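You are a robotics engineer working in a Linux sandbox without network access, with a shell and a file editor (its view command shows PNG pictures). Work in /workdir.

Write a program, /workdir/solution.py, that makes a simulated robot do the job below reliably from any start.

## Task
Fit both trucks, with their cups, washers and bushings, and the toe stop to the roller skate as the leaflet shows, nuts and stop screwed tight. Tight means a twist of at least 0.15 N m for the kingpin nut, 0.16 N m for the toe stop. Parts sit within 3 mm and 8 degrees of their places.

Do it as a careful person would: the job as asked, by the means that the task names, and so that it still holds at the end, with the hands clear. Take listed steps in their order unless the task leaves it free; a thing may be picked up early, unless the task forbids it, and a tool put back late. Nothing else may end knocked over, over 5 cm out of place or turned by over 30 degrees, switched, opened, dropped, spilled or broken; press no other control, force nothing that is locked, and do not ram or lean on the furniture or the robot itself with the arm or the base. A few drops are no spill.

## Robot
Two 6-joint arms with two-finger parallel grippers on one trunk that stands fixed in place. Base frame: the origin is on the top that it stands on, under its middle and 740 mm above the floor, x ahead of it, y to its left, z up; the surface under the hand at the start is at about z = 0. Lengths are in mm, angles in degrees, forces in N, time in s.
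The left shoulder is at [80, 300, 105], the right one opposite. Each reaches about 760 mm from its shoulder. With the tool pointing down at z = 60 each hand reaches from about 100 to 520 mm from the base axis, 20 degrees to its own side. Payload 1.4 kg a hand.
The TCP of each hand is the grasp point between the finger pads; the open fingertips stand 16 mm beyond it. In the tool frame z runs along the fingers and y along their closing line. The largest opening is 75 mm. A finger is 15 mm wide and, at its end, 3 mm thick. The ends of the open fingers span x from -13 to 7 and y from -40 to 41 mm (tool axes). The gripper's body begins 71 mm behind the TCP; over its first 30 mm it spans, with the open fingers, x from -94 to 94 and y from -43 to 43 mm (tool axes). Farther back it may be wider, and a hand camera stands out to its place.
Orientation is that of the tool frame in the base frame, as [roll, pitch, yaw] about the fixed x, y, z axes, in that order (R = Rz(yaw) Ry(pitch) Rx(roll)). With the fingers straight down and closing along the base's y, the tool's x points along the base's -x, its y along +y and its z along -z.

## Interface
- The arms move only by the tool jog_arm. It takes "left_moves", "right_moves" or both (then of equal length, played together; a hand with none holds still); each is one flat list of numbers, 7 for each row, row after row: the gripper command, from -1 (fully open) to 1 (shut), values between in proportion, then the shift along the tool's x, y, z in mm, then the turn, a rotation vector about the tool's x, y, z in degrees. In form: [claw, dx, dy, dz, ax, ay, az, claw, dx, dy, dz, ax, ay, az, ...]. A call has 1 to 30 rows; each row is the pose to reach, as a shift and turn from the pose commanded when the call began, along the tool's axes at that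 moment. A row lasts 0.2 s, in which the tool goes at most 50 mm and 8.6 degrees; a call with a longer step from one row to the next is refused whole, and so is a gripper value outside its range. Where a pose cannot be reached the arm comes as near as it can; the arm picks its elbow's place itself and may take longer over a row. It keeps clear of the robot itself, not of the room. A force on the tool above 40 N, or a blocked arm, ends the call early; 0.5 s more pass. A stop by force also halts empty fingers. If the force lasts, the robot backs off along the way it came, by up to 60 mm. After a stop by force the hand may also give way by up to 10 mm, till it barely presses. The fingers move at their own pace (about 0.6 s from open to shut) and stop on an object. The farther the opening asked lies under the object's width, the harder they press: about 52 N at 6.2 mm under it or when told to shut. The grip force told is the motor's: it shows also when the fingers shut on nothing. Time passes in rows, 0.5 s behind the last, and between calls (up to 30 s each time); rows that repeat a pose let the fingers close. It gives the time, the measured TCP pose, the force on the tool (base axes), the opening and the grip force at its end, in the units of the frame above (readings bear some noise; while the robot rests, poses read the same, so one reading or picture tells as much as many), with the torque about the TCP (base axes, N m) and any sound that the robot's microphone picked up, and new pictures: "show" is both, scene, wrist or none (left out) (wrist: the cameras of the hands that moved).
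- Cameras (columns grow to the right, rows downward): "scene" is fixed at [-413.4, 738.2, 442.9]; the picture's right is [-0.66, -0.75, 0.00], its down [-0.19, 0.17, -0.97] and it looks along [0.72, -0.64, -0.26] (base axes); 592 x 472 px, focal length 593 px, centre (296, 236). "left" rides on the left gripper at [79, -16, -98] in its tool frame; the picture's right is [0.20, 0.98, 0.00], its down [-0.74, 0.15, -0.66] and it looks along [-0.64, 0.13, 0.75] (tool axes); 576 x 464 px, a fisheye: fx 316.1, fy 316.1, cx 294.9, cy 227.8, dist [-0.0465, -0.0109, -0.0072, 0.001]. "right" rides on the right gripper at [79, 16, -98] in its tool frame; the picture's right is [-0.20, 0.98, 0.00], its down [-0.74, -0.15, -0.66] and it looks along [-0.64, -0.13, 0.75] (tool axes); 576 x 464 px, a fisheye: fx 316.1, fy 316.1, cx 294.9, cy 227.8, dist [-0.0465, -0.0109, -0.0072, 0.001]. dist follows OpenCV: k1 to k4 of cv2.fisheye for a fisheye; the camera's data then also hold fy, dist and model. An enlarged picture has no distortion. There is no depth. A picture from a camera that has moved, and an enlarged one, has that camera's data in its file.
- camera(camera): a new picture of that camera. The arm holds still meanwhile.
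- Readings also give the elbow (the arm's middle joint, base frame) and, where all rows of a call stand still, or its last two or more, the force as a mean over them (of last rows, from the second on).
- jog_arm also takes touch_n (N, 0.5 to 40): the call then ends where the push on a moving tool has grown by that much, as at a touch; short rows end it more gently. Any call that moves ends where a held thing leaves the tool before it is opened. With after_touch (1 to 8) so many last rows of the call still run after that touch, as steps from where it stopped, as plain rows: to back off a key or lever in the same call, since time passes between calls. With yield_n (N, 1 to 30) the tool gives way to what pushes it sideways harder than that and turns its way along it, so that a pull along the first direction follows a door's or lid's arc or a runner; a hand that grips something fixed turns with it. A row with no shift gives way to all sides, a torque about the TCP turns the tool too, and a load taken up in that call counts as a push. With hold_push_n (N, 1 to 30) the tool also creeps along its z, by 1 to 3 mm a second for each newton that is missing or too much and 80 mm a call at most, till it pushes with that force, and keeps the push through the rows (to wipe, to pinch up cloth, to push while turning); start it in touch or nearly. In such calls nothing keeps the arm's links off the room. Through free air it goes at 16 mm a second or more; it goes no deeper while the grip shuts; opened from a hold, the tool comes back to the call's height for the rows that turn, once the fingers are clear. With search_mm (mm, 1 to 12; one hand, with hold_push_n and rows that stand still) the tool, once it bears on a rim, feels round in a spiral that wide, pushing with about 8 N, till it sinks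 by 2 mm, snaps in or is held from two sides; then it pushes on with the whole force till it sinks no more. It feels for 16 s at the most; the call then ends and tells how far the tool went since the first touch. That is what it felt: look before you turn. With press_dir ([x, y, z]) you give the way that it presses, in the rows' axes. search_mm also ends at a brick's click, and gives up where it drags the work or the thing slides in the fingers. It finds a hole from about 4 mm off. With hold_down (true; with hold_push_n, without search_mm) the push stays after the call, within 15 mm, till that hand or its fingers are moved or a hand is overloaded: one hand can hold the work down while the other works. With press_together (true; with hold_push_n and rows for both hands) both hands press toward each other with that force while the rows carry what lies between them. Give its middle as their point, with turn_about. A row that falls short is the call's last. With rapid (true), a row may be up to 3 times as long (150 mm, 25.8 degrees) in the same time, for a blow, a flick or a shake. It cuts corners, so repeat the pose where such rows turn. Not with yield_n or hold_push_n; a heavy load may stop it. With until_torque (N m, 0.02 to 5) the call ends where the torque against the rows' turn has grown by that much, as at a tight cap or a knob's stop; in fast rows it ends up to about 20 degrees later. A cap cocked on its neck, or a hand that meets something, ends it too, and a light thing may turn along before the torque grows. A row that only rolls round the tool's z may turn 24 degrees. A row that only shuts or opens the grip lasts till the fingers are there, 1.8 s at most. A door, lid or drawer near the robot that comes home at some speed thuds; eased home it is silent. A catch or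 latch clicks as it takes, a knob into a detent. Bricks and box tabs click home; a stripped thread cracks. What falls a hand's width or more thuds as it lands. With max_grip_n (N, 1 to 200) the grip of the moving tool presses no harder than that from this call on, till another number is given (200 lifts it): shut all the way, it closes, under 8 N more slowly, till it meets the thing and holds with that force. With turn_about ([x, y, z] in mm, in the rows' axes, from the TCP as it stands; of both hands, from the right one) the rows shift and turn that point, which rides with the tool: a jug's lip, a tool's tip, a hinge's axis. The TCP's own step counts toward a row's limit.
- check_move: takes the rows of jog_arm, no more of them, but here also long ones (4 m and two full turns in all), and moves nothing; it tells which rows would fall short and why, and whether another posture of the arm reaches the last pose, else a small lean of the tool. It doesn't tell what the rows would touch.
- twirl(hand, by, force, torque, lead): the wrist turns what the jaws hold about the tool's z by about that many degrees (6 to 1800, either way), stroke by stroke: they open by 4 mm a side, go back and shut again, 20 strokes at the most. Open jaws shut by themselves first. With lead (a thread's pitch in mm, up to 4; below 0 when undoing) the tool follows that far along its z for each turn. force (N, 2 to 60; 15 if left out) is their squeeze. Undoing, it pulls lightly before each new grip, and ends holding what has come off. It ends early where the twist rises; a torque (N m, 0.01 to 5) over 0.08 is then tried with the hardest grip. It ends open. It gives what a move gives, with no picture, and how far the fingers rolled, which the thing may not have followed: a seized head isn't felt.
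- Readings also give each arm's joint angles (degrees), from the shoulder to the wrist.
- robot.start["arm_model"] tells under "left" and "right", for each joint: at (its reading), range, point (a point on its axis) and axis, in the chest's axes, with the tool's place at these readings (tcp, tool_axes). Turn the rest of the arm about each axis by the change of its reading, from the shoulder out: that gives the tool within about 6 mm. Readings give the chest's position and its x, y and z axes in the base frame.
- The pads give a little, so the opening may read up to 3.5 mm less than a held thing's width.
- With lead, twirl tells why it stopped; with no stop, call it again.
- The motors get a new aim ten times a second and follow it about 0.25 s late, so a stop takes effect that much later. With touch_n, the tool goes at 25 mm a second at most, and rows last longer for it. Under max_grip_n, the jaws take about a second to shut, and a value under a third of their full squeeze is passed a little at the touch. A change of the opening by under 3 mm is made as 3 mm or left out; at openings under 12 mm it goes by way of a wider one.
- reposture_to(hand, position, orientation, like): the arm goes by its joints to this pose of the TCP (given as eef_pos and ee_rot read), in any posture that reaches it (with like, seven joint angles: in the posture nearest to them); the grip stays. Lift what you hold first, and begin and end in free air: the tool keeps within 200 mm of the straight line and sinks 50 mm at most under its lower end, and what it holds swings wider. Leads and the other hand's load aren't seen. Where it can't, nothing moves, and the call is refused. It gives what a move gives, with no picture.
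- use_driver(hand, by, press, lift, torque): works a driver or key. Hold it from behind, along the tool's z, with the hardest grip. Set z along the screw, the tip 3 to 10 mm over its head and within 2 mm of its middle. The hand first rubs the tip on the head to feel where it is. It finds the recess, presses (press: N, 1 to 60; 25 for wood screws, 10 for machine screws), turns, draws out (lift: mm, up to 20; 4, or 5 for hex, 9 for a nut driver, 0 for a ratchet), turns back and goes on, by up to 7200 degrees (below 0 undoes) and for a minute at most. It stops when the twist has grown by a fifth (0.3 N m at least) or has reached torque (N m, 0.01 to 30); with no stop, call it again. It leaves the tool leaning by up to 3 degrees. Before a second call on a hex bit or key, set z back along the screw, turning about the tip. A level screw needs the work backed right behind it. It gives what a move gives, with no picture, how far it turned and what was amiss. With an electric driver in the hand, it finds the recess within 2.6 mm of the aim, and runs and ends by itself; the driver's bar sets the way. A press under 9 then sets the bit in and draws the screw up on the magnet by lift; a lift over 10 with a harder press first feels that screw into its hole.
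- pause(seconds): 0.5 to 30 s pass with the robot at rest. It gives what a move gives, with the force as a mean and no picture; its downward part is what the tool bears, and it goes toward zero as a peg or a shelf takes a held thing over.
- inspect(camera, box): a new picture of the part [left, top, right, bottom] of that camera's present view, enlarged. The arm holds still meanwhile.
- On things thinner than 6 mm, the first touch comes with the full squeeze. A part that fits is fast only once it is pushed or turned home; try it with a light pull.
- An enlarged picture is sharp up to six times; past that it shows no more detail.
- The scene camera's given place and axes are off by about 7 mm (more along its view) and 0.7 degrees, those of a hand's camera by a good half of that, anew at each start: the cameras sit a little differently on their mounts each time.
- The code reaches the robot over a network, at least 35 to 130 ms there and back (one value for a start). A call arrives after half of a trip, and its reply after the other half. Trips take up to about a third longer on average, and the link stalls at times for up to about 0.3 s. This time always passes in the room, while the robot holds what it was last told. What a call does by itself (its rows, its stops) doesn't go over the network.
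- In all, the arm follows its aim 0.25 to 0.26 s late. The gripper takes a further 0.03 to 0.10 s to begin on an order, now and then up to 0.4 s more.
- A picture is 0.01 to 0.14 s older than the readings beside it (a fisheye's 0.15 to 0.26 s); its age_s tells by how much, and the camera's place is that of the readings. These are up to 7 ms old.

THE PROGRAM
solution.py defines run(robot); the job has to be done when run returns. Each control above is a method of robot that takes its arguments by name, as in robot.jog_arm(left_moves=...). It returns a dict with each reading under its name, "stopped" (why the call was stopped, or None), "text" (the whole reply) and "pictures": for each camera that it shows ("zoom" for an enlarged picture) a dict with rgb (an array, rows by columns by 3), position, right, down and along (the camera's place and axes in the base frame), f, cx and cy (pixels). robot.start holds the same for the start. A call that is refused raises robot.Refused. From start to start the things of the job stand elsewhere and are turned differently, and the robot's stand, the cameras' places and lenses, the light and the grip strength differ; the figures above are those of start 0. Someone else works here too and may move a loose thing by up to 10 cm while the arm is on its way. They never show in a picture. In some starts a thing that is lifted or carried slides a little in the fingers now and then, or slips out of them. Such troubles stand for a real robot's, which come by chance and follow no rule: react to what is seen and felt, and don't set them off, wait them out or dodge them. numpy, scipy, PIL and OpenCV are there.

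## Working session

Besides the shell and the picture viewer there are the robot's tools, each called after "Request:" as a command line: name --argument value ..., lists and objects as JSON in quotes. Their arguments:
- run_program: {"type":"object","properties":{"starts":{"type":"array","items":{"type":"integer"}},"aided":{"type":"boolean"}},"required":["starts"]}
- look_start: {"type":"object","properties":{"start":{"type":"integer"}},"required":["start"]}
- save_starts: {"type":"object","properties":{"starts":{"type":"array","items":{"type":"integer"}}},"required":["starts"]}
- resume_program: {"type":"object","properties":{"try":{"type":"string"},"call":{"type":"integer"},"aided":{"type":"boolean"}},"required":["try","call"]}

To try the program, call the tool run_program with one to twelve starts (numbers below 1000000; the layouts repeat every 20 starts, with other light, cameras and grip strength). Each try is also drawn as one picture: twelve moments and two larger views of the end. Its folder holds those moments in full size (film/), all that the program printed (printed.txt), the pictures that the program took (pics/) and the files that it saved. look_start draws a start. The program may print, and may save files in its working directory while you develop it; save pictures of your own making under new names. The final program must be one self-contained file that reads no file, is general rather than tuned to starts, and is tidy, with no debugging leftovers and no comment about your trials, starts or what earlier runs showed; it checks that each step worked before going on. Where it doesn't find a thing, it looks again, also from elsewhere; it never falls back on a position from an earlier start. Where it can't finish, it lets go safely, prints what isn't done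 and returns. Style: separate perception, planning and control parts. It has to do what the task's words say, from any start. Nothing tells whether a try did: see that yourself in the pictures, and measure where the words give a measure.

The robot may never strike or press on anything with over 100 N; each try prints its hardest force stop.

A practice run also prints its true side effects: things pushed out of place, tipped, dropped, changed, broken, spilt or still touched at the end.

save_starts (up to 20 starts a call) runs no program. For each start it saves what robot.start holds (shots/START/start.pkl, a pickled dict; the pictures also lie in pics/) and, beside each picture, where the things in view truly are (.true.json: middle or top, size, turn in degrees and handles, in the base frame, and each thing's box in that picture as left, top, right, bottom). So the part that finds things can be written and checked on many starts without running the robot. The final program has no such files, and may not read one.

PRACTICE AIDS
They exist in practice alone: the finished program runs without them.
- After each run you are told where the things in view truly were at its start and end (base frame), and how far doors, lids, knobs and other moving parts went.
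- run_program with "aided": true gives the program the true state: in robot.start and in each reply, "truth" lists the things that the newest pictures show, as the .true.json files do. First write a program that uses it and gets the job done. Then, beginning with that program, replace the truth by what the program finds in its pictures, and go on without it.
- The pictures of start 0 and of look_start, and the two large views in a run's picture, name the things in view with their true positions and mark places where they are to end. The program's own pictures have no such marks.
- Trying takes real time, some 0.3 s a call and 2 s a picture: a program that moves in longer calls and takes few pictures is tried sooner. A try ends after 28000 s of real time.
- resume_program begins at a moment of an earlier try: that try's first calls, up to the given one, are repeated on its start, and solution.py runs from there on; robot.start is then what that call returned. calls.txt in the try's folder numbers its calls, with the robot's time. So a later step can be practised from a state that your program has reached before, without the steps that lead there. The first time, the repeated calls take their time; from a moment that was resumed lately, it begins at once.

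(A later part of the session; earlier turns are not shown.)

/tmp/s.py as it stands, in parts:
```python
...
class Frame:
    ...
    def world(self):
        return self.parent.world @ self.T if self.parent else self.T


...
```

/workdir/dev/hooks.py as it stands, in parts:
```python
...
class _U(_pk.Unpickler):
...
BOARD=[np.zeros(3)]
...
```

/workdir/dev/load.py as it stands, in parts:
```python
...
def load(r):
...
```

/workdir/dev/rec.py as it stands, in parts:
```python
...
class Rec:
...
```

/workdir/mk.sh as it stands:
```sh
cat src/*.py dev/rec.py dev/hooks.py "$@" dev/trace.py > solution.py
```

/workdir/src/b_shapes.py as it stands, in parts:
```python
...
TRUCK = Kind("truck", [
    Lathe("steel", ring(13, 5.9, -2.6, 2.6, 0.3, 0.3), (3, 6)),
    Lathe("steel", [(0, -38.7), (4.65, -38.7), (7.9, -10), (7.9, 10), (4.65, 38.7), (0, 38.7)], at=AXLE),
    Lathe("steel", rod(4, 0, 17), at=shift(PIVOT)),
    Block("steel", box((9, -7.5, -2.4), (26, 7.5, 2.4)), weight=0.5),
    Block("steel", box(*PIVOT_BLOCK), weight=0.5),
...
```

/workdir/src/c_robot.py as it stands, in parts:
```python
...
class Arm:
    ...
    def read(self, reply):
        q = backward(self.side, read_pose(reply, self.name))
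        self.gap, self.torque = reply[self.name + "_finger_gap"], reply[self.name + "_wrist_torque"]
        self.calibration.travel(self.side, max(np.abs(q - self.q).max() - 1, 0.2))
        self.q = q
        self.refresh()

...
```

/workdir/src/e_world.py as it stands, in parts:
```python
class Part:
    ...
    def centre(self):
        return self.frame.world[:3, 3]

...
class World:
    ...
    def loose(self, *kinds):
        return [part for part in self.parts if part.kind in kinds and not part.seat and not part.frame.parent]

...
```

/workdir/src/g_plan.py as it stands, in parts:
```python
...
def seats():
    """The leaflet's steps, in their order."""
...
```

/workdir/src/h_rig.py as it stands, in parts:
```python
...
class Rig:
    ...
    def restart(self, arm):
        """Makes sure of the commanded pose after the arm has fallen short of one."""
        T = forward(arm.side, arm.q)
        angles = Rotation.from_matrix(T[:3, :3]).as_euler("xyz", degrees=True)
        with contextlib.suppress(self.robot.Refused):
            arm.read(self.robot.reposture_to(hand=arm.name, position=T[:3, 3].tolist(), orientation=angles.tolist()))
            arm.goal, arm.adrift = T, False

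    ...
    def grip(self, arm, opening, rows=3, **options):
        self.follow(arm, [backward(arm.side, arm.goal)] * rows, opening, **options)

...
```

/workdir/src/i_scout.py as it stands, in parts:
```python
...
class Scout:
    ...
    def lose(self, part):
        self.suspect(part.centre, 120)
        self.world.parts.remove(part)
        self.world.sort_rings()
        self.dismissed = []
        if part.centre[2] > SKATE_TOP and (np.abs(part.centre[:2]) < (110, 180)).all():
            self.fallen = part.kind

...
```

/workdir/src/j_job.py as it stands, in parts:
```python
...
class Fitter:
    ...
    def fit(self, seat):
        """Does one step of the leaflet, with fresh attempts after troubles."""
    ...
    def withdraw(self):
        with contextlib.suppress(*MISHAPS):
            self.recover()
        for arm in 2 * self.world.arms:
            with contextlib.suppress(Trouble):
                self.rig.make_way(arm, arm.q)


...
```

Request:
resume_program --try "031_start345" --call 270 --aided true

```text
start 345: the program ran to its end; ended at 541 s after 80 calls; force stops 0; side effects: none; picture: runs/033_start345/film.png
truly, at the start (base frame, mm): pivot cup middle [266.0, 78.0, 20.0], turned -90.0 degrees; cushion washer middle [273.0, 263.0, 23.0], turned -90.0 degrees; yellow bushing middle [334.0, 298.0, 18.0], turned -128.0 degrees; skate truck middle [409.0, 305.0, 26.0], turned 60.0 degrees; yellow bushing middle [294.0, 375.0, 6.0], turned 139.0 degrees; cushion washer middle [273.0, 318.0, 23.0], turned -90.0 degrees; pivot cup middle [254.0, 195.0, 20.0], turned -130.0 degrees; cushion washer middle [273.0, -227.0, 23.0], turned -90.0 degrees; yellow bushing middle [240.0, -94.0, 18.0], turned -68.0 degrees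; skate truck middle [422.0, -315.0, 22.0], turned -33.0 degrees; yellow bushing middle [313.0, -224.0, 18.0], turned -103.0 degrees; cushion washer middle [273.0, -282.0, 23.0], turned -90.0 degrees; kingpin nut middle [305.0, 159.0, 18.0], turned -52.0 degrees; kingpin nut middle [321.0, 209.0, 18.0], turned -153.0 degrees; toe stop middle [252.0, 2.0, 31.0], turned 65.0 degrees; right wheel of the rear truck middle [364.0, 337.0, 39.0], turned to -7.5 degrees (shut 0.0, open 360.0)
truly, at the end (base frame, mm): pivot cup middle [369.0, 93.0, 211.0], turned -128.0 degrees; cushion washer middle [273.0, 263.0, 23.0], turned -90.0 degrees; yellow bushing middle [334.0, 298.0, 18.0], turned -128.0 degrees; skate truck middle [369.0, 69.0, 224.0], turned 90.0 degrees; yellow bushing middle [368.0, 57.0, 215.0], turned 144.0 degrees; cushion washer middle [368.0, 57.0, 208.0], turned -58.0 degrees; pivot cup middle [369.0, -47.0, 212.0], turned -173.0 degrees; cushion washer middle [273.0, -227.0, 23.0], turned -90.0 degrees; yellow bushing middle [368.0, -11.0, 215.0], turned -22.0 degrees; skate truck middle [369.0, -24.0, 224.0], turned -90.0 degrees; yellow bushing middle [313.0, -224.0, 18.0], turned -103.0 degrees; cushion washer middle [368.0, -11.0, 208.0], turned -117.0 degrees; kingpin nut middle [305.0, 159.0, 18.0], turned -52.0 degrees; kingpin nut middle [321.0, 209.0, 18.0], turned -153.0 degrees; toe stop middle [252.0, 2.0, 31.0], turned 65.0 degrees; right wheel of the rear truck middle [314.0, 80.0, 233.0], turned to -6.7 degrees (shut 0.0, open 360.0)
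truly, parts that move: right wheel of the rear truck turns from 0 (shut) to 360 (open) degrees: -7.5 at the start, -7.5 to -6.2 on the way, -6.7 at the end; right wheel of the front truck turns from 0 (shut) to 360 (open) degrees: 2.6 at the start, 2.6 to 2.6 on the way, 2.6 at the end; left wheel of the front truck turns from 0 (shut) to 360 (open) degrees: 3.9 at the start, 1.4 to 3.9 on the way, 1.4 at the end; left wheel of the rear truck turns from 0 (shut) to 360 (open) degrees: -34.1 at the start, -34.1 to -34.1 on the way, -34.1 at the end
```

```bash
cd /workdir && cut -c1-200 runs/033_start345/notes.txt
```

```text
[270 424s 426] STEP rear truck
[270 424s 426] PICK tru(34.4,276.9,21.3) t26 left cost 8.5 lean 40 w23 o37 
[274 433s 433]  hand l True (0.0,-0.2,-0.2,-0.9,-0.1,-0.1)
[275 433s 434]  part 0.51 tru(36.5,276.5,21.5) t26 TRUE tru(-1,-0,-1) t26
[279 438s 440]  part 0.63 tru(36.6,277.1,20.9) t26 TRUE tru(-1,-1,-1) t26
[285 446s 452]  held 23.2 (0.2,-0.2,-0.2,0.0,0.1,-0.4) (0)
[290 455s 463]  seen l(0.0,-0.0,-0.2) r(0.2,0.0,0.4) (0.77,0.52) (0.5,0.6) tru(-3.1,41.2,255.9) t7 d (0.3,-0.6,0.1) TRUE tru(0,0,0) t7
[296 465s 472]  seen l(-0.5,-0.0,0.0) r(0.3,-0.0,-0.1) (0.78,0.52) (0.6,0.6) tru(0.4,39.3,257.5) t0 d (-0.0,-0.0,-0.1) TRUE tru(1,0,-1) t1
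[299 468s 478]  seen l(0.0,-0.0,-0.3) r(0.0,-0.0,0.0) (0.79,0.51) (0.6,0.6) tru(0.6,39.1,248.7) t0 d (0.1,-0.0,0.1) TRUE tru(0,0,-1) t1
[302 470s 482]  seen l(0.1,0.4,0.1) r(0.0,0.2,-0.0) (0.77,0.47) (0.6,0.6) tru(-0.5,39.4,240.1) t0 d (-0.1,0.0,-0.0) TRUE tru(0,0,-0) t1
[303 473s 485]  letgo tru(0.6,37.9,224.1) t0 F (1,0,-2) 23.2
[307 476s 490]  seen l(0.1,-0.0,0.2) r(0.1,0.1,-0.0) (0.60,0.52) (0.5,0.6) tru(0.5,38.1,223.9) t0 d (0.5,-0.9,0.1) TRUE tru(0,-1,0) t0
[307 476s 490] STEP front truck
[307 476s 490] PICK tru(42.2,-326.4,19.6) t20 right cost 7.7 lean 46 w23 o37 
[311 488s 497]  hand r True (-0.1,-0.3,0.3,-0.7,0.6,0.6)
[312 488s 498]  part 0.58 tru(43.5,-326.5,18.5) t19 TRUE tru(-0,0,-1) t19
[315 493s 504]  part 0.66 tru(43.9,-327.7,18.7) t20 TRUE tru(-1,2,-1) t19
[319 499s 513]  held 23.2 (0.1,-0.2,-0.4,0.2,0.1,0.1) (0)
[324 509s 527]  seen r(0.6,0.3,-0.9) l(0.6,0.0,0.1) (0.79,0.58) (0.4,0.5) tru(-2.6,-28.0,254.7) t3 d (-0.8,0.7,-0.4) TRUE tru(0,-0,-1) t3
[329 516s 535]  seen r(-0.1,-0.2,-0.4) l(-0.1,-0.2,0.0) (0.79,0.59) (0.5,0.5) tru(-0.1,-28.8,257.1) t0 d (-0.0,0.1,-0.0) TRUE tru(0,0,-0) t1
[332 519s 540]  seen r(0.1,0.3,0.0) l(0.0,-0.0,0.0) (0.81,0.60) (0.4,0.4) tru(-1.2,-28.8,249.1) t0 d (0.0,-0.0,0.0) TRUE tru(0,0,-0) t1
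[335 522s 546]  seen r(0.1,-0.2,0.1) l(0.1,-0.0,0.0) (0.74,0.58) (0.4,0.4) tru(-1.3,-29.0,240.3) t0 d (0.1,-0.0,0.1) TRUE tru(0,1,-0) t1
[339 525s 553]  seen r(-0.8,1.2,0.0) l(0.1,-0.1,0.0) (0.76,0.60) (0.4,0.5) tru(-1.2,-28.9,241.3) t0 d (-0.1,0.1,-0.1) TRUE tru(0,0,-0) t1
[343 527s 557]  seen r(-0.0,-0.4,-0.1) l(0.0,0.0,0.1) (0.77,0.57) (0.5,0.4) tru(-0.3,-28.9,239.9) t0 d (-0.0,-0.0,-0.0) TRUE tru(0,0,-1) t1
[344 530s 562]  letgo tru(1.1,-28.2,223.9) t0 F (-1,-0,1) 23.2
[348 533s 568]  seen r(0.6,-0.3,-0.1) l(0.0,0.1,0.1) (0.63,0.55) (0.5,0.5) tru(0.9,-28.1,224.0) t0 d (0.9,0.9,0.2) TRUE tru(0,-0,-0) t1
[350 541s 572] END
```

```bash
cd /workdir && cat > z2.py <<'E'

def run(robot):
    Rec.me.n,f=_U(open('/workdir/runs/031_start345/cp_0270.pkl','rb')).load()
    BOARD[0]=np.array([368,18,0.])
    for a in f.world.arms:
        a.read(robot.start); f.rig.restart(a); f.rig.grip(a,37)
    f.scout.lose(max(f.world.loose(TRUCK),key=lambda p:p.centre[1]))
    for seat in seats()[6:7]: f.fit(seat)
    f.withdraw()
E
sh mk.sh z2.py
```

```text
(no output)
```

Request:
resume_program --try "031_start345" --call 283 --aided true

```text
start 345: the program ran to its end; ended at 1081 s after 395 calls; force stops 0; side effects: none; picture: runs/034_start345/film.png
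truly, at the start (base frame, mm): pivot cup middle [266.0, 78.0, 20.0], turned -90.0 degrees; cushion washer middle [273.0, 263.0, 23.0], turned -90.0 degrees; yellow bushing middle [334.0, 298.0, 18.0], turned -128.0 degrees; skate truck middle [409.0, 305.0, 26.0], turned 60.0 degrees; yellow bushing middle [294.0, 375.0, 6.0], turned 139.0 degrees; cushion washer middle [273.0, 318.0, 23.0], turned -90.0 degrees; pivot cup middle [254.0, 195.0, 20.0], turned -130.0 degrees; cushion washer middle [273.0, -227.0, 23.0], turned -90.0 degrees; yellow bushing middle [240.0, -94.0, 18.0], turned -68.0 degrees; skate truck middle [422.0, -315.0, 22.0], turned -33.0 degrees; yellow bushing middle [313.0, -224.0, 18.0], turned -103.0 degrees; cushion washer middle [273.0, -282.0, 23.0], turned -90.0 degrees; kingpin nut middle [305.0, 159.0, 18.0], turned -52.0 degrees; kingpin nut middle [321.0, 209.0, 18.0], turned -153.0 degrees; toe stop middle [252.0, 2.0, 31.0], turned 65.0 degrees; right wheel of the rear truck middle [364.0, 337.0, 39.0], turned to -7.5 degrees (shut 0.0, open 360.0)
truly, at the end (base frame, mm): pivot cup middle [364.0, 86.0, 211.0], turned -128.0 degrees; cushion washer middle [272.0, 261.0, 23.0], turned -90.0 degrees; yellow bushing middle [333.0, 296.0, 18.0], turned -128.0 degrees; skate truck middle [445.0, 219.0, 43.0], turned 117.0 degrees; yellow bushing middle [365.0, 49.0, 215.0], turned 170.0 degrees; cushion washer middle [365.0, 50.0, 208.0], turned -42.0 degrees; pivot cup middle [365.0, -54.0, 212.0], turned -173.0 degrees; cushion washer middle [272.0, -229.0, 23.0], turned -90.0 degrees; yellow bushing middle [365.0, -17.0, 216.0], turned -22.0 degrees; skate truck middle [364.0, 64.0, 223.0], turned 90.0 degrees; yellow bushing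 middle [312.0, -226.0, 18.0], turned -103.0 degrees; cushion washer middle [365.0, -17.0, 208.0], turned -117.0 degrees; kingpin nut middle [320.0, 207.0, 18.0], turned -153.0 degrees; toe stop middle [251.0, 0.0, 31.0], turned 65.0 degrees; right wheel of the rear truck middle [390.0, 207.0, 39.0], turned to 57.1 degrees (shut 0.0, open 360.0); left wheel of the rear truck middle [488.0, 256.0, 39.0], turned to -76.4 degrees (shut 0.0, open 360.0)
truly, parts that move: right wheel of the rear truck turns from 0 (shut) to 360 (open) degrees: -7.5 at the start, -29.8 to 57.1 on the way, 57.1 at the end; left wheel of the front truck turns from 0 (shut) to 360 (open) degrees: 3.9 at the start, -47.4 to 8.9 on the way, -47.4 at the end; left wheel of the rear truck turns from 0 (shut) to 360 (open) degrees: -157.4 at the start, -242.2 to -76.4 on the way, -76.4 at the end; right wheel of the front truck turns from 0 (shut) to 360 (open) degrees: 2.6 at the start, -115.9 to 2.6 on the way, -115.9 at the end
Fitting the rear truck: the rear truck doesn't go on.
Fitting the rear truck: something is in the way of a truck.
Fitting the rear truck: a truck lies otherwise than it seemed.
Fitting the rear truck: the rear truck doesn't go on.
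Fitting the rear truck: a truck lies otherwise than it seemed.
```

```bash
cd /workdir && cut -c1-200 runs/034_start345/notes.txt
```

```text
[274 452s 31] LOSE tru(34.4,276.9,21.3) t26
[274 452s 31] STEP rear truck
[276 457s 37]  hand l True (0.2,0.2,0.2,1.1,-0.5,-0.9)
[277 457s 38]  reject 0.00 bus(-119.8,99.6,6.0) t0 (0) TRUE nut(57,41,12) t0
[278 457s 39]  reject 0.00 bus(-166.2,56.0,10.4) t90 (0) TRUE toe(50,-72,21) t0
[279 457s 40]  reject 0.00 bus(-163.3,103.1,11.6) t45 (0) TRUE nut(100,38,6) t0
[281 461s 43]  hand l True (-0.2,-0.1,-0.1,-0.1,0.5,0.2)
[283 465s 47]  hand r True (0.1,-0.4,-0.2,-1.9,-0.9,2.8)
[285 470s 51]  hand r True (-0.3,0.0,-0.1,0.3,0.1,-0.7)
[286 470s 52]  reject 0.00 bus(-345.6,-188.9,11.7) t45 (0) TRUE was(251,-56,11) t0
[287 470s 53]  reject 0.00 bus(-289.0,-77.0,10.5) t90 (0) TRUE toe(173,61,21) t0
[289 473s 56]  hand r True (-0.2,0.2,-0.0,0.5,-0.1,-0.8)
[291 476s 59]  hand l False (0.0,0.0,0.0,0.0,0.0,0.0)
[291 476s 64] PICK tru(42.2,-326.4,19.6) t20 right cost 316.7 lean 40 w23 o37 DETOUR (-199,100,8)
[295 492s 74]  hand r True (-0.3,-0.3,0.1,-1.2,1.0,0.8)
[296 492s 76]  part 0.61 tru(43.6,-326.1,18.8) t19 TRUE tru(-0,0,-1) t19
[300 498s 82]  part 0.64 tru(44.2,-326.9,18.7) t19 TRUE tru(-1,1,-1) t19
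[306 506s 90]  held 23.2 (-0.1,0.4,0.1,-0.1,-0.1,-0.2) (0)
[308 512s 97]  hand r True (-0.4,0.1,0.0,1.0,1.2,0.3)
[312 518s 102]  letgo tru(-199.7,100.2,10.2) t26 F (-0,-1,-1) 23.2
[315 522s 105]  hand r True (-0.2,0.2,-0.0,0.8,0.7,-0.0)
[316 522s 107]  part 0.68 tru(-201.5,98.6,9.1) t22 TRUE tru(1,0,-0) t22
[318 530s 115]  hand r True (-0.3,-0.3,-0.2,-1.0,0.9,0.1)
[320 535s 119]  hand r True (0.1,-0.1,0.1,0.4,-0.4,-0.1)
[322 537s 121]  hand l True (0.0,0.2,-0.1,0.9,0.0,0.3)
[324 539s 124]  hand r True (0.2,0.0,0.2,0.2,-0.5,-0.1)
[326 545s 129]  hand l True (-0.1,-0.2,0.0,-0.6,0.6,0.2)
[327 545s 130]  reject 0.00 bus(-253.8,135.1,11.6) t45 (0) TRUE tru(65,-32,2) t22
[328 545s 131]  reject 0.01 bus(-276.1,117.6,11.6) t45 (0) TRUE tru(87,-15,2) t22
[330 549s 135]  hand l True (0.2,-0.1,0.1,-0.2,-0.4,-0.5)
[330 549s 137] PICK tru(-201.5,98.6,9.1) t22 left cost 19.4 lean 12 w23 o37 DETOUR (-135,412,8)
[335 565s 147]  hand l True (0.2,-0.1,-0.2,-0.8,-0.1,0.5)
[336 565s 149]  part 0.57 tru(-201.7,98.0,9.7) t21 TRUE tru(1,1,-0) t22
[340 570s 154]  part 0.61 tru(-201.1,98.1,10.1) t20 TRUE tru(0,1,-1) t22
[346 578s 161]  held 23.4 (-0.4,0.2,0.0,-0.7,-0.1,-0.1) (0)
[348 584s 167]  hand l False (0.0,0.0,0.0,0.0,0.0,0.0)
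[352 589s 172]  letgo tru(-134.5,412.7,13.0) t27 F (-1,-1,-1) 23.2
[355 593s 176]  hand l False (0.0,0.0,0.0,0.0,0.0,0.0)
[356 593s 177]  part 0.52 tru(-136.6,413.5,11.1) t23 TRUE tru(1,0,-2) t23
[358 600s 184]  hand r True (-0.2,0.5,0.0,1.0,0.8,-1.5)
[360 606s 189]  hand r True (0.0,-0.0,0.1,-0.1,-0.5,-0.6)
[362 610s 193]  hand r True (-0.1,0.1,-0.0,0.1,0.3,-0.6)
[364 613s 195]  hand r True (-0.2,-0.2,0.3,-0.6,0.8,-0.9)
[366 617s 199]  hand r True (-0.0,-0.1,-0.1,-0.4,-0.1,0.1)
[368 622s 204]  hand r True (-0.0,-0.2,-0.1,-0.6,0.1,0.1)
[368 622s 204] PICK tru(-136.6,413.5,11.1) t23 left cost 5.7 lean 64 w15 o29 
[372 631s 211]  hand l True (-0.0,0.2,-0.2,0.9,0.2,0.0)
[373 631s 212]  part 0.44 tru(-137.4,414.7,9.3) t25 TRUE tru(2,-1,-1) t23
[376 636s 217]  part 0.43 tru(-136.2,415.6,9.9) t23 TRUE tru(1,-2,-1) t23
[380 642s 223]  held 13.7 (-0.1,-0.3,-0.1,0.5,-0.1,-1.7) (0)
[388 662s 310]  WIDE l False 0.29 (0.0,0.0,0.0)
[388 662s 310]  seen l(1.2,3.6,1.6) r(0.2,0.8,-0.3) (0.40,0.65) (0.1,0.5) tru(13.9,60.7,266.6) t5 d (0.6,-0.5,-0.4) TRUE tru(1,-2,-1) t6
[394 671s 363]  WIDE l False 0.24 (0.0,0.0,0.0)
[394 671s 364]  seen l(1.0,3.2,1.0) r(0.7,1.7,-0.6) (0.50,0.21) (0.2,0.5) tru(16.2,53.7,270.5) t6 d (-1.0,-0.0,1.3) TRUE tru(1,-0,-3) t15
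[400 680s 410]  WIDE l False 0.23 (0.0,0.0,0.0)
[400 680s 411]  seen l(0.9,-0.4,1.2) r(0.6,-0.1,-0.3) (0.48,0.59) (0.2,0.3) tru(15.8,45.1,271.6) t7 d (-1.1,0.8,0.1) TRUE tru(1,2,-5) t24
[406 690s 453]  WIDE l False 0.22 (0.0,0.0,0.0)
[406 690s 454]  seen l(1.5,0.3,1.2) r(0.1,0.3,0.2) (0.45,0.60) (0.1,0.3) tru(17.9,38.7,269.7) t7 d (-0.0,-0.1,0.0) TRUE tru(1,3,-5) t30
[412 699s 494]  WIDE l False 0.20 (0.0,0.0,0.0)
[412 699s 495]  seen l(0.2,-0.4,0.4) r(0.3,0.3,0.1) (0.43,0.67) (0.1,0.4) tru(19.8,32.3,268.0) t7 d (0.2,-0.1,0.3) TRUE tru(1,5,-6) t38
[418 709s 535]  WIDE l False 0.17 (0.0,0.0,0.0)
[418 709s 536]  seen l(0.3,-0.6,0.1) r(0.5,0.3,-0.1) (0.40,0.69) (0.1,0.4) tru(21.2,29.1,266.1) t7 d (0.0,0.0,0.1) TRUE tru(0,5,-5) t41
[421 712s 548]  WIDE l False 0.18 (0.0,0.0,0.0)
[421 712s 549]  seen l(0.5,0.0,0.5) r(0.4,0.2,-0.0) (0.42,0.68) (0.1,0.4) tru(21.4,29.2,265.3) t7 d (1.2,0.0,0.3) TRUE tru(0,5,-5) t41
[424 715s 563]  WIDE l False 0.09 (0.0,0.0,0.0)
[424 715s 564]  seen l(0.4,0.6,0.1) r(0.3,0.2,-0.1) (0.40,0.72) (0.1,0.4) tru(22.1,29.6,262.5) t7 d (1.7,-0.0,0.3) TRUE tru(-0,5,-5) t42
[430 725s 597]  WIDE l False 0.19 (0.0,0.0,0.0)
[430 725s 597]  WIDE r True 0.55 (0.9,4.1,-0.2)
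[430 725s 598]  seen l(0.4,2.2,0.7) r(1.2,3.3,-0.8) (0.49,0.24) (0.1,0.5) tru(15.2,33.1,268.9) t6 d (-0.2,0.0,-0.1) TRUE tru(-0,2,-4) t36
[436 734s 628]  WIDE l False 0.18 (0.0,0.0,0.0)
[436 734s 629]  seen l(0.1,1.7,1.1) r(0.3,0.4,0.1) (0.47,0.73) (0.1,0.6) tru(14.6,33.9,268.7) t5 d (-0.3,0.0,0.0) TRUE tru(-1,2,-5) t37
[442 744s 660]  WIDE l False 0.18 (0.0,0.0,0.0)
[442 744s 661]  seen l(-0.2,0.6,0.7) r(0.2,0.4,0.0) (0.46,0.71) (0.1,0.5) tru(14.6,33.9,268.0) t5 d (0.1,-0.0,0.0) TRUE tru(-1,2,-5) t38
[448 754s 696]  WIDE l False 0.20 (0.0,0.0,0.0)
[448 754s 696]  seen l(0.3,0.4,0.2) r(0.2,0.4,0.0) (0.45,0.72) (0.2,0.6) tru(14.0,34.0,264.2) t4 d (-0.0,0.0,0.0) TRUE tru(-1,1,-5) t38
[454 763s 727]  WIDE l False 0.19 (0.0,0.0,0.0)
[454 763s 728]  seen l(0.2,0.4,0.0) r(0.3,0.3,0.1) (0.45,0.73) (0.2,0.6) tru(14.0,34.0,264.0) t4 d (0.3,-0.0,0.0) TRUE tru(-1,2,-5) t38
[457 767s 740]  WIDE l False 0.18 (0.0,0.0,0.0)
[457 767s 741]  seen l(0.6,1.3,1.3) r(0.1,0.1,0.0) (0.47,0.69) (0.2,0.6) tru(13.7,33.8,264.7) t6 d (0.3,0.0,0.0) TRUE tru(-1,1,-5) t38
[460 770s 753]  WIDE l False 0.21 (0.0,0.0,0.0)
[460 770s 754]  seen l(0.7,1.3,0.5) r(0.2,0.2,-0.1) (0.46,0.71) (0.2,0.6) tru(14.2,34.1,264.3) t3 d (-0.3,-0.0,-0.0) TRUE tru(-1,1,-5) t38
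[466 779s 787]  WIDE l False 0.20 (0.0,0.0,0.0)
[466 779s 788]  seen l(-0.1,0.2,0.1) r(0.3,0.3,0.0) (0.46,0.72) (0.2,0.6) tru(13.8,34.1,264.5) t4 d (0.0,0.0,0.0) TRUE tru(-1,1,-5) t38
[472 789s 819]  WIDE l False 0.22 (0.0,0.0,0.0)
[472 789s 819]  seen l(0.3,0.3,-0.0) r(0.3,0.2,-0.1) (0.45,0.71) (0.2,0.6) tru(13.8,34.2,264.1) t4 d (0.3,-0.0,0.1) TRUE tru(-1,1,-5) t38
[478 798s 857]  WIDE l False 0.21 (0.0,0.0,0.0)
[478 798s 857]  seen l(0.7,0.3,0.2) r(0.4,0.3,-0.1) (0.44,0.71) (0.2,0.6) tru(13.7,34.7,263.5) t4 d (0.8,0.0,0.1) TRUE tru(-2,1,-5) t38
[484 808s 893]  WIDE l False 0.21 (0.0,0.0,0.0)
[484 808s 894]  seen l(0.7,0.5,0.3) r(0.4,0.3,-0.1) (0.47,0.71) (0.2,0.6) tru(13.5,35.3,264.6) t5 d (0.2,-0.0,-0.0) TRUE tru(-2,0,-5) t36
[490 817s 925]  WIDE l False 0.23 (0.0,0.0,0.0)
[490 817s 926]  seen l(0.4,0.4,0.1) r(0.4,0.3,-0.0) (0.48,0.72) (0.2,0.6) tru(13.5,35.3,264.7) t5 d (-0.1,0.0,0.0) TRUE tru(-2,0,-5) t36
[493 820s 939]  WIDE l False 0.24 (0.0,0.0,0.0)
[493 820s 940]  seen l(0.5,0.4,0.9) r(0.4,0.3,-0.1) (0.48,0.69) (0.2,0.6) tru(13.3,35.0,265.3) t7 d (-0.4,0.0,-0.0) TRUE tru(-1,1,-6) t35
[496 824s 952]  WIDE l False 0.22 (0.0,0.0,0.0)
[496 824s 953]  seen l(0.3,0.9,-0.1) r(0.3,0.3,-0.1) (0.48,0.72) (0.2,0.6) tru(13.8,35.2,264.7) t4 d (0.0,-0.0,-0.0) TRUE tru(-2,0,-5) t36
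[496 824s 953] TROUBLE the rear truck doesn't go on fit bring place enter
[501 843s 1002]  hand l False (0.0,0.0,0.0,0.0,0.0,0.0)
[505 848s 1008]  letgo tru(-11.6,462.3,22.1) t20 F (-2,-3,7) 13.7
[508 852s 1012]  hand l False (0.0,0.0,0.0,0.0,0.0,0.0)
[509 852s 1014]  reject 0.00 toe(47.8,432.3,17.0) t95 (0) TRUE tru(-70,15,-3) t20
[510 852s 1016]  part 0.47 tru(-15.8,458.1,11.1) t23 TRUE tru(-0,-0,-2) t20
[512 859s 1021]  hand l True (0.5,-0.3,0.4,-1.1,-1.8,-0.1)
[514 862s 1024]  hand l True (-0.1,-0.1,0.1,-0.5,0.1,0.1)
[516 865s 1027]  hand l True (-0.3,-0.1,0.0,0.3,1.3,0.4)
[517 865s 1030]  found 0.59 tru(78.6,196.9,54.2) t56 (0) TRUE tru(2,-3,-0) t56
[517 865s 1031] PICK tru(-15.8,458.1,11.1) t23 left cost 5.5 lean 64 w15 o29 
[520 874s 1036]  hand l False (0.0,0.0,0.0,0.0,0.0,0.0)
[521 874s 1037]  part 0.46 tru(-15.2,458.0,11.3) t22 TRUE tru(-1,-0,-2) t20
[524 878s 1042]  part 0.39 tru(-15.6,459.7,12.4) t18 TRUE tru(-0,-1,-3) t20
[524 878s 1042] TROUBLE something is in the way of a truck run fit bring pick
[526 881s 1046] PICK tru(-15.6,459.7,12.4) t18 left cost 11.8 lean 56 w15 o29 DETOUR (-62,421,8)
[528 885s 1048]  hand l False (0.0,0.0,0.0,0.0,0.0,0.0)
[529 885s 1049]  part 0.47 tru(-14.6,459.3,12.6) t18 TRUE tru(-1,-1,-3) t20
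[532 889s 1055]  part 0.38 tru(-13.9,458.0,13.1) t18 TRUE tru(-2,0,-3) t20
[538 897s 1061]  held 13.7 (0.3,-0.3,-0.1,-0.6,0.2,-0.7) (0)
[540 902s 1067]  hand l True (-0.1,0.1,-0.2,1.2,1.4,0.4)
[544 907s 1074]  letgo tru(-59.0,421.2,12.5) t25 F (-0,0,-2) 13.7
[547 911s 1077]  hand l True (-0.2,0.2,-0.1,1.4,1.4,0.5)
[548 911s 1079]  reject 0.00 toe(-79.3,358.3,18.5) t95 (0) TRUE tru(18,64,-4) t26
[549 911s 1080]  reject 0.00 toe(0.6,466.3,18.2) t82 (0) TRUE tru(-62,-44,-4) t26
[550 911s 1082]  part 0.48 tru(-51.8,417.7,8.0) t28 TRUE tru(0,-3,-0) t26
[550 911s 1083] TROUBLE a truck lies otherwise than it seemed fit bring put_down confirm
[550 911s 1084] PICK tru(-51.8,417.7,8.0) t28 left cost 5.6 lean 64 w15 o29 
[552 916s 1087]  hand l True (0.0,-0.2,0.0,-0.4,0.2,0.4)
[553 916s 1088]  part 0.44 tru(-51.8,417.3,7.9) t28 TRUE tru(0,-3,-0) t26
[557 922s 1094]  part 0.42 tru(-51.3,416.4,9.1) t25 TRUE tru(-0,-2,-1) t26
[562 929s 1100]  held 13.7 (-0.1,0.2,0.2,-0.4,-0.0,-0.7) (0)
[567 941s 1116]  seen l(1.8,1.4,-0.0) r(1.1,-0.5,-1.5) (0.52,0.69) (0.4,0.3) tru(4.1,44.4,257.0) t3 d (0.7,0.1,-0.1) TRUE tru(-3,-4,-1) t3
[570 944s 1122]  WIDE r True 0.53 (0.6,2.2,0.3)
[570 944s 1122]  seen l(0.1,0.5,0.0) r(1.0,-0.8,-0.2) (0.52,0.67) (0.4,0.3) tru(-0.5,39.3,256.3) t0 d (-0.1,0.0,0.0) TRUE tru(-3,-4,-0) t1
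[573 948s 1131]  WIDE r True 0.53 (-0.4,2.6,0.6)
[573 948s 1132]  seen l(0.2,-0.1,0.6) r(0.1,-0.1,-0.1) (0.52,0.62) (0.4,0.4) tru(-0.4,37.6,253.6) t1 d (-0.0,0.0,0.0) TRUE tru(-3,-4,-0) t0
[576 951s 1141]  WIDE r True 0.50 (-0.1,2.9,0.3)
[576 951s 1141]  seen l(-0.2,0.1,0.3) r(0.0,-0.0,-0.0) (0.54,0.71) (0.4,0.3) tru(-3.5,38.5,266.8) t0 d (0.1,0.0,0.0) TRUE tru(-3,-4,-1) t1
[580 956s 1149]  seen l(0.7,0.4,-0.2) r(-0.0,0.1,0.1) (0.51,0.69) (0.4,0.3) tru(0.7,39.3,257.4) t1 d (-0.2,-0.0,-0.0) TRUE tru(-3,-4,-0) t1
[583 959s 1154]  WIDE r True 0.51 (-0.2,2.9,0.4)
[583 959s 1155]  seen l(0.5,0.3,0.0) r(-0.1,0.2,0.1) (0.52,0.69) (0.4,0.3) tru(0.9,39.5,257.3) t0 d (0.0,-0.0,-0.1) TRUE tru(-3,-4,-0) t1
[588 967s 1163]  WIDE r True 0.49 (-0.2,2.3,0.2)
[588 967s 1164]  seen l(0.1,0.2,0.0) r(0.0,-0.1,-0.0) (0.53,0.69) (0.4,0.3) tru(0.6,38.9,258.2) t0 d (0.0,-0.0,-0.0) TRUE tru(-3,-4,-0) t1
[591 970s 1171]  seen l(-0.1,-0.2,0.3) r(0.1,-0.1,-0.1) (0.52,0.65) (0.4,0.4) tru(-0.4,38.1,253.9) t1 d (0.2,0.0,0.1) TRUE tru(-3,-5,-1) t1
[594 973s 1180]  WIDE r True 0.48 (-0.1,2.8,0.2)
[594 973s 1180]  seen l(-0.0,0.2,0.4) r(0.1,-0.0,-0.1) (0.54,0.70) (0.4,0.3) tru(-2.2,38.8,267.0) t0 d (-0.1,-0.0,0.0) TRUE tru(-3,-4,0) t1
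[600 982s 1192]  WIDE r True 0.51 (-0.3,2.9,0.3)
[600 982s 1192]  seen l(0.7,0.5,-0.2) r(-0.0,0.0,0.1) (0.52,0.71) (0.4,0.3) tru(2.1,39.5,258.1) t0 d (-0.1,-0.0,-0.0) TRUE tru(-3,-4,-0) t1
[603 985s 1198]  WIDE r True 0.53 (-0.5,2.6,0.6)
[603 985s 1199]  seen l(0.4,0.1,0.5) r(-0.2,-0.2,0.2) (0.52,0.70) (0.4,0.3) tru(0.1,38.6,257.5) t0 d (0.1,0.0,0.0) TRUE tru(-3,-4,-1) t1
[606 988s 1206]  WIDE r True 0.53 (-0.3,3.1,0.2)
[606 988s 1207]  seen l(0.3,0.2,0.8) r(0.3,0.4,-0.4) (0.54,0.64) (0.4,0.4) tru(-0.3,37.3,252.8) t1 d (-0.0,0.0,-0.0) TRUE tru(-3,-5,-2) t0
[609 991s 1216]  WIDE r True 0.50 (-0.2,2.5,0.4)
[609 991s 1217]  seen l(-0.6,-0.0,-0.2) r(0.1,0.1,0.3) (0.55,0.72) (0.4,0.3) tru(-3.3,38.0,266.9) t0 d (-0.0,0.0,0.0) TRUE tru(-3,-5,0) t0
[609 991s 1217] TROUBLE the rear truck doesn't go on fit bring place enter
[614 1009s 1238]  hand l False (0.0,0.0,0.0,0.0,0.0,0.0)
[618 1014s 1243]  letgo tru(36.7,432.3,11.6) t27 F (0,-0,-1) 13.7
[621 1018s 1246]  hand l False (0.0,0.0,0.0,0.0,0.0,0.0)
[622 1018s 1248]  reject 0.03 toe(107.6,442.1,17.6) t89 (0) TRUE tru(-75,-12,-4) t26
[623 1018s 1249]  reject 0.00 toe(-26.6,481.1,17.7) t92 (0) TRUE tru(60,-51,-4) t26
[624 1018s 1251]  part 0.48 tru(38.7,439.9,8.9) t28 TRUE tru(-2,1,-1) t26
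[624 1018s 1252] TROUBLE a truck lies otherwise than it seemed fit recover put_down confirm
[624 1018s 1253] PICK tru(38.7,439.9,8.9) t28 left cost 5.5 lean 64 w15 o29 
[626 1023s 1255]  hand l False (0.0,0.0,0.0,0.0,0.0,0.0)
[627 1023s 1257]  part 0.47 tru(38.2,441.0,9.0) t29 TRUE tru(-2,0,-2) t26
[631 1028s 1262]  part 0.40 tru(39.6,441.3,10.6) t24 TRUE tru(-3,0,-2) t26
[637 1036s 1269]  held 13.7 (0.2,0.3,-0.1,-0.8,0.1,-0.0) (0)
[642 1050s 1293]  seen l(1.7,4.1,-0.1) r(-0.3,1.8,-0.7) (0.50,0.61) (0.5,0.5) tru(4.4,46.0,255.5) t3 d (0.4,0.3,0.8) TRUE tru(-3,-7,-0) t4
[645 1053s 1300]  seen l(-0.2,0.9,0.2) r(-0.1,0.1,0.0) (0.52,0.61) (0.5,0.4) tru(-0.4,39.7,258.3) t1 d (0.0,-0.0,0.0) TRUE tru(-3,-7,-0) t1
[648 1056s 1305]  seen l(0.0,0.5,0.2) r(-0.0,0.0,-0.0) (0.52,0.62) (0.6,0.5) tru(-0.5,39.4,257.5) t0 d (-0.0,0.0,0.0) TRUE tru(-3,-7,-0) t1
[651 1060s 1310]  seen l(0.1,0.8,-0.1) r(-0.1,0.1,0.1) (0.52,0.61) (0.6,0.4) tru(-0.2,39.6,248.0) t0 d (0.1,0.0,-0.0) TRUE tru(-3,-7,-0) t1
[654 1062s 1316]  seen l(-0.1,0.3,0.9) r(-0.1,0.1,0.2) (0.52,0.62) (0.6,0.4) tru(-1.2,39.7,241.2) t0 d (0.0,-0.0,-0.0) TRUE tru(-3,-7,-1) t1
[658 1065s 1324]  seen l(0.2,0.6,-0.2) r(-0.1,0.0,-0.2) (0.50,0.65) (0.5,0.4) tru(0.9,39.1,238.4) t0 d (-0.1,0.0,0.0) TRUE tru(-3,-8,-0) t1
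[659 1068s 1329]  letgo tru(-0.7,38.2,231.5) t1 F (0,0,-1) 13.7
[663 1071s 1334]  seen l(0.4,1.1,-0.4) r(0.0,0.0,-0.0) (0.47,0.62) (0.6,0.5) tru(-0.5,39.3,223.9) t1 d (-0.5,0.3,0.1) TRUE tru(-3,-7,-1) t0
[665 1081s 1340] END
```

```bash
cd /workdir && cat > /tmp/lean3.py <<'E'
import pickle,sys,numpy as np,re
np.set_printoptions(precision=1,suppress=True,linewidth=220)
d,lo,hi=sys.argv[1],int(sys.argv[2]),int(sys.argv[3])
f=open('runs/'+d+'/log.pkl','rb');L=[]
while True:
    try: L.append(pickle.load(f))
    except EOFError: break
for e in L:
    r=e['r']
    if e['name']!='jog_arm' or not lo<=e['n']<=hi: continue
    s='left' if 'left_moves' in e['kw'] else 'right'
    print(e['n'],s[0],len(e['kw'][s+'_moves'])//7,np.array(r[s+'_eef_pos']),np.array(r[s+'_joint angles']),np.array(r[s+'_ft_force']),r[s+'_finger_gap'],[l[:70] for l in r['text'].split('\n') if not re.match(r'(time_s|left_|right_|chest|left joints|right joints|stops so)',l)])
E
python3 /tmp/lean3.py 034_start345 376 400; ls runs/034_start345/ov_038* runs/034_start345/ov_027* runs/034_start345/film
```

```text
377 l 6 [193.3 444.1  35.7] [-68.9 -16.2   0.  141.5  54.   50.3 -88.2] [0.9 0.1 0.9] 29.1 []
378 l 3 [194.1 443.5  35.2] [-68.8 -15.8   0.  141.5  53.9  50.1 -88.2] [-0.4 -1.6  0.6] 13.7 []
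379 l 3 [191.8 442.5  50.5] [-68.9 -16.7   0.  138.3  59.   50.5 -88.3] [ 0.7 -0.5 -3.2] 13.7 []
380 l 5 [193.5 443.9 114.5] [-68.6 -19.3   0.  125.2  74.2  50.6 -88. ] [-0.1 -0.1 -3.2] 13.7 []
381 l 15 [377.4 126.8 276.5] [  9.2   7.8   0.   72.9  78.1  31.9 -64.7] [0.8 9.9 2. ] 13.7 []
382 l 7 [377.8 126.4 276.6] [  9.5   7.1   0.   73.5  76.9  32.6 -64. ] [ 0.  11.1  5.1] 13.7 []
383 l 7 [377.3 124.4 276.9] [  9.9   6.6   0.   74.2  76.2  32.7 -64.6] [ 1.  17.8 11.6] 13.7 []
384 l 7 [377.7 123.3 276.3] [ 10.    6.5   0.   74.5  75.5  32.6 -63.9] [ 0.7 21.5 10.6] 13.7 []
385 l 7 [379.1 122.7 275.4] [  9.7   7.2   0.   74.3  75.7  31.6 -64.2] [ 0.1 18.6 11.8] 13.7 []
386 r 26 [332.2   4.  296.5] [ 56.5 -22.2   0.  128.   -4.2 125.   94.6] [-0.1 -0.5  1. ] 75.0 []
389 l 7 [379.6 119.3 273.5] [  8.9   3.2   0.   82.5  66.1  27.8 -61.3] [ 0.1 23.1 14.9] 13.9 []
390 l 7 [380.1 117.3 273.9] [  9.1   3.7   0.   81.9  66.5  27.4 -62.1] [ 0.9 22.5 16.3] 13.7 []
391 l 7 [380.8 116.  273.9] [  9.    3.8   0.   82.3  65.9  26.3 -62.1] [ 0.8 21.4 16.1] 13.7 []
392 l 7 [381.3 114.6 273.9] [  9.2   4.1   0.   81.9  66.1  26.5 -62.4] [ 0.9 20.8 16.6] 13.7 []
395 l 7 [381.4 111.7 276.9] [ 11.3   6.    0.   76.5  70.9  31.2 -64.2] [ 3.6 17.4 15.1] 13.7 []
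396 l 7 [381.7 110.2 277.2] [ 11.6   6.3   0.   75.9  71.4  31.5 -64.5] [ 3.  17.3 16.9] 13.7 []
397 l 7 [381.  109.4 276.8] [ 11.8   5.9   0.   76.6  70.7  31.7 -64.4] [ 3.8 15.1 16. ] 13.7 []
398 l 7 [381.  107.8 277.2] [ 12.1   6.2   0.   76.1  71.1  31.5 -64.9] [ 2.1 14.7 15. ] 13.7 []
runs/034_start345/ov_0276_hand0.jpg
runs/034_start345/ov_0277_id.jpg
runs/034_start345/ov_0278_id.jpg
runs/034_start345/ov_0279_id.jpg
runs/034_start345/ov_0388_missl0.jpg
runs/034_start345/ov_0388_sk0.jpg
runs/034_start345/ov_0388_sk1.jpg

runs/034_start345/film:
00_424s.png
01_473s.png
02_498s.png
03_564s.png
04_626s.png
05_662s.png
06_734s.png
07_773s.png
08_859s.png
09_954s.png
10_1009s.png
11_1081s.png
```

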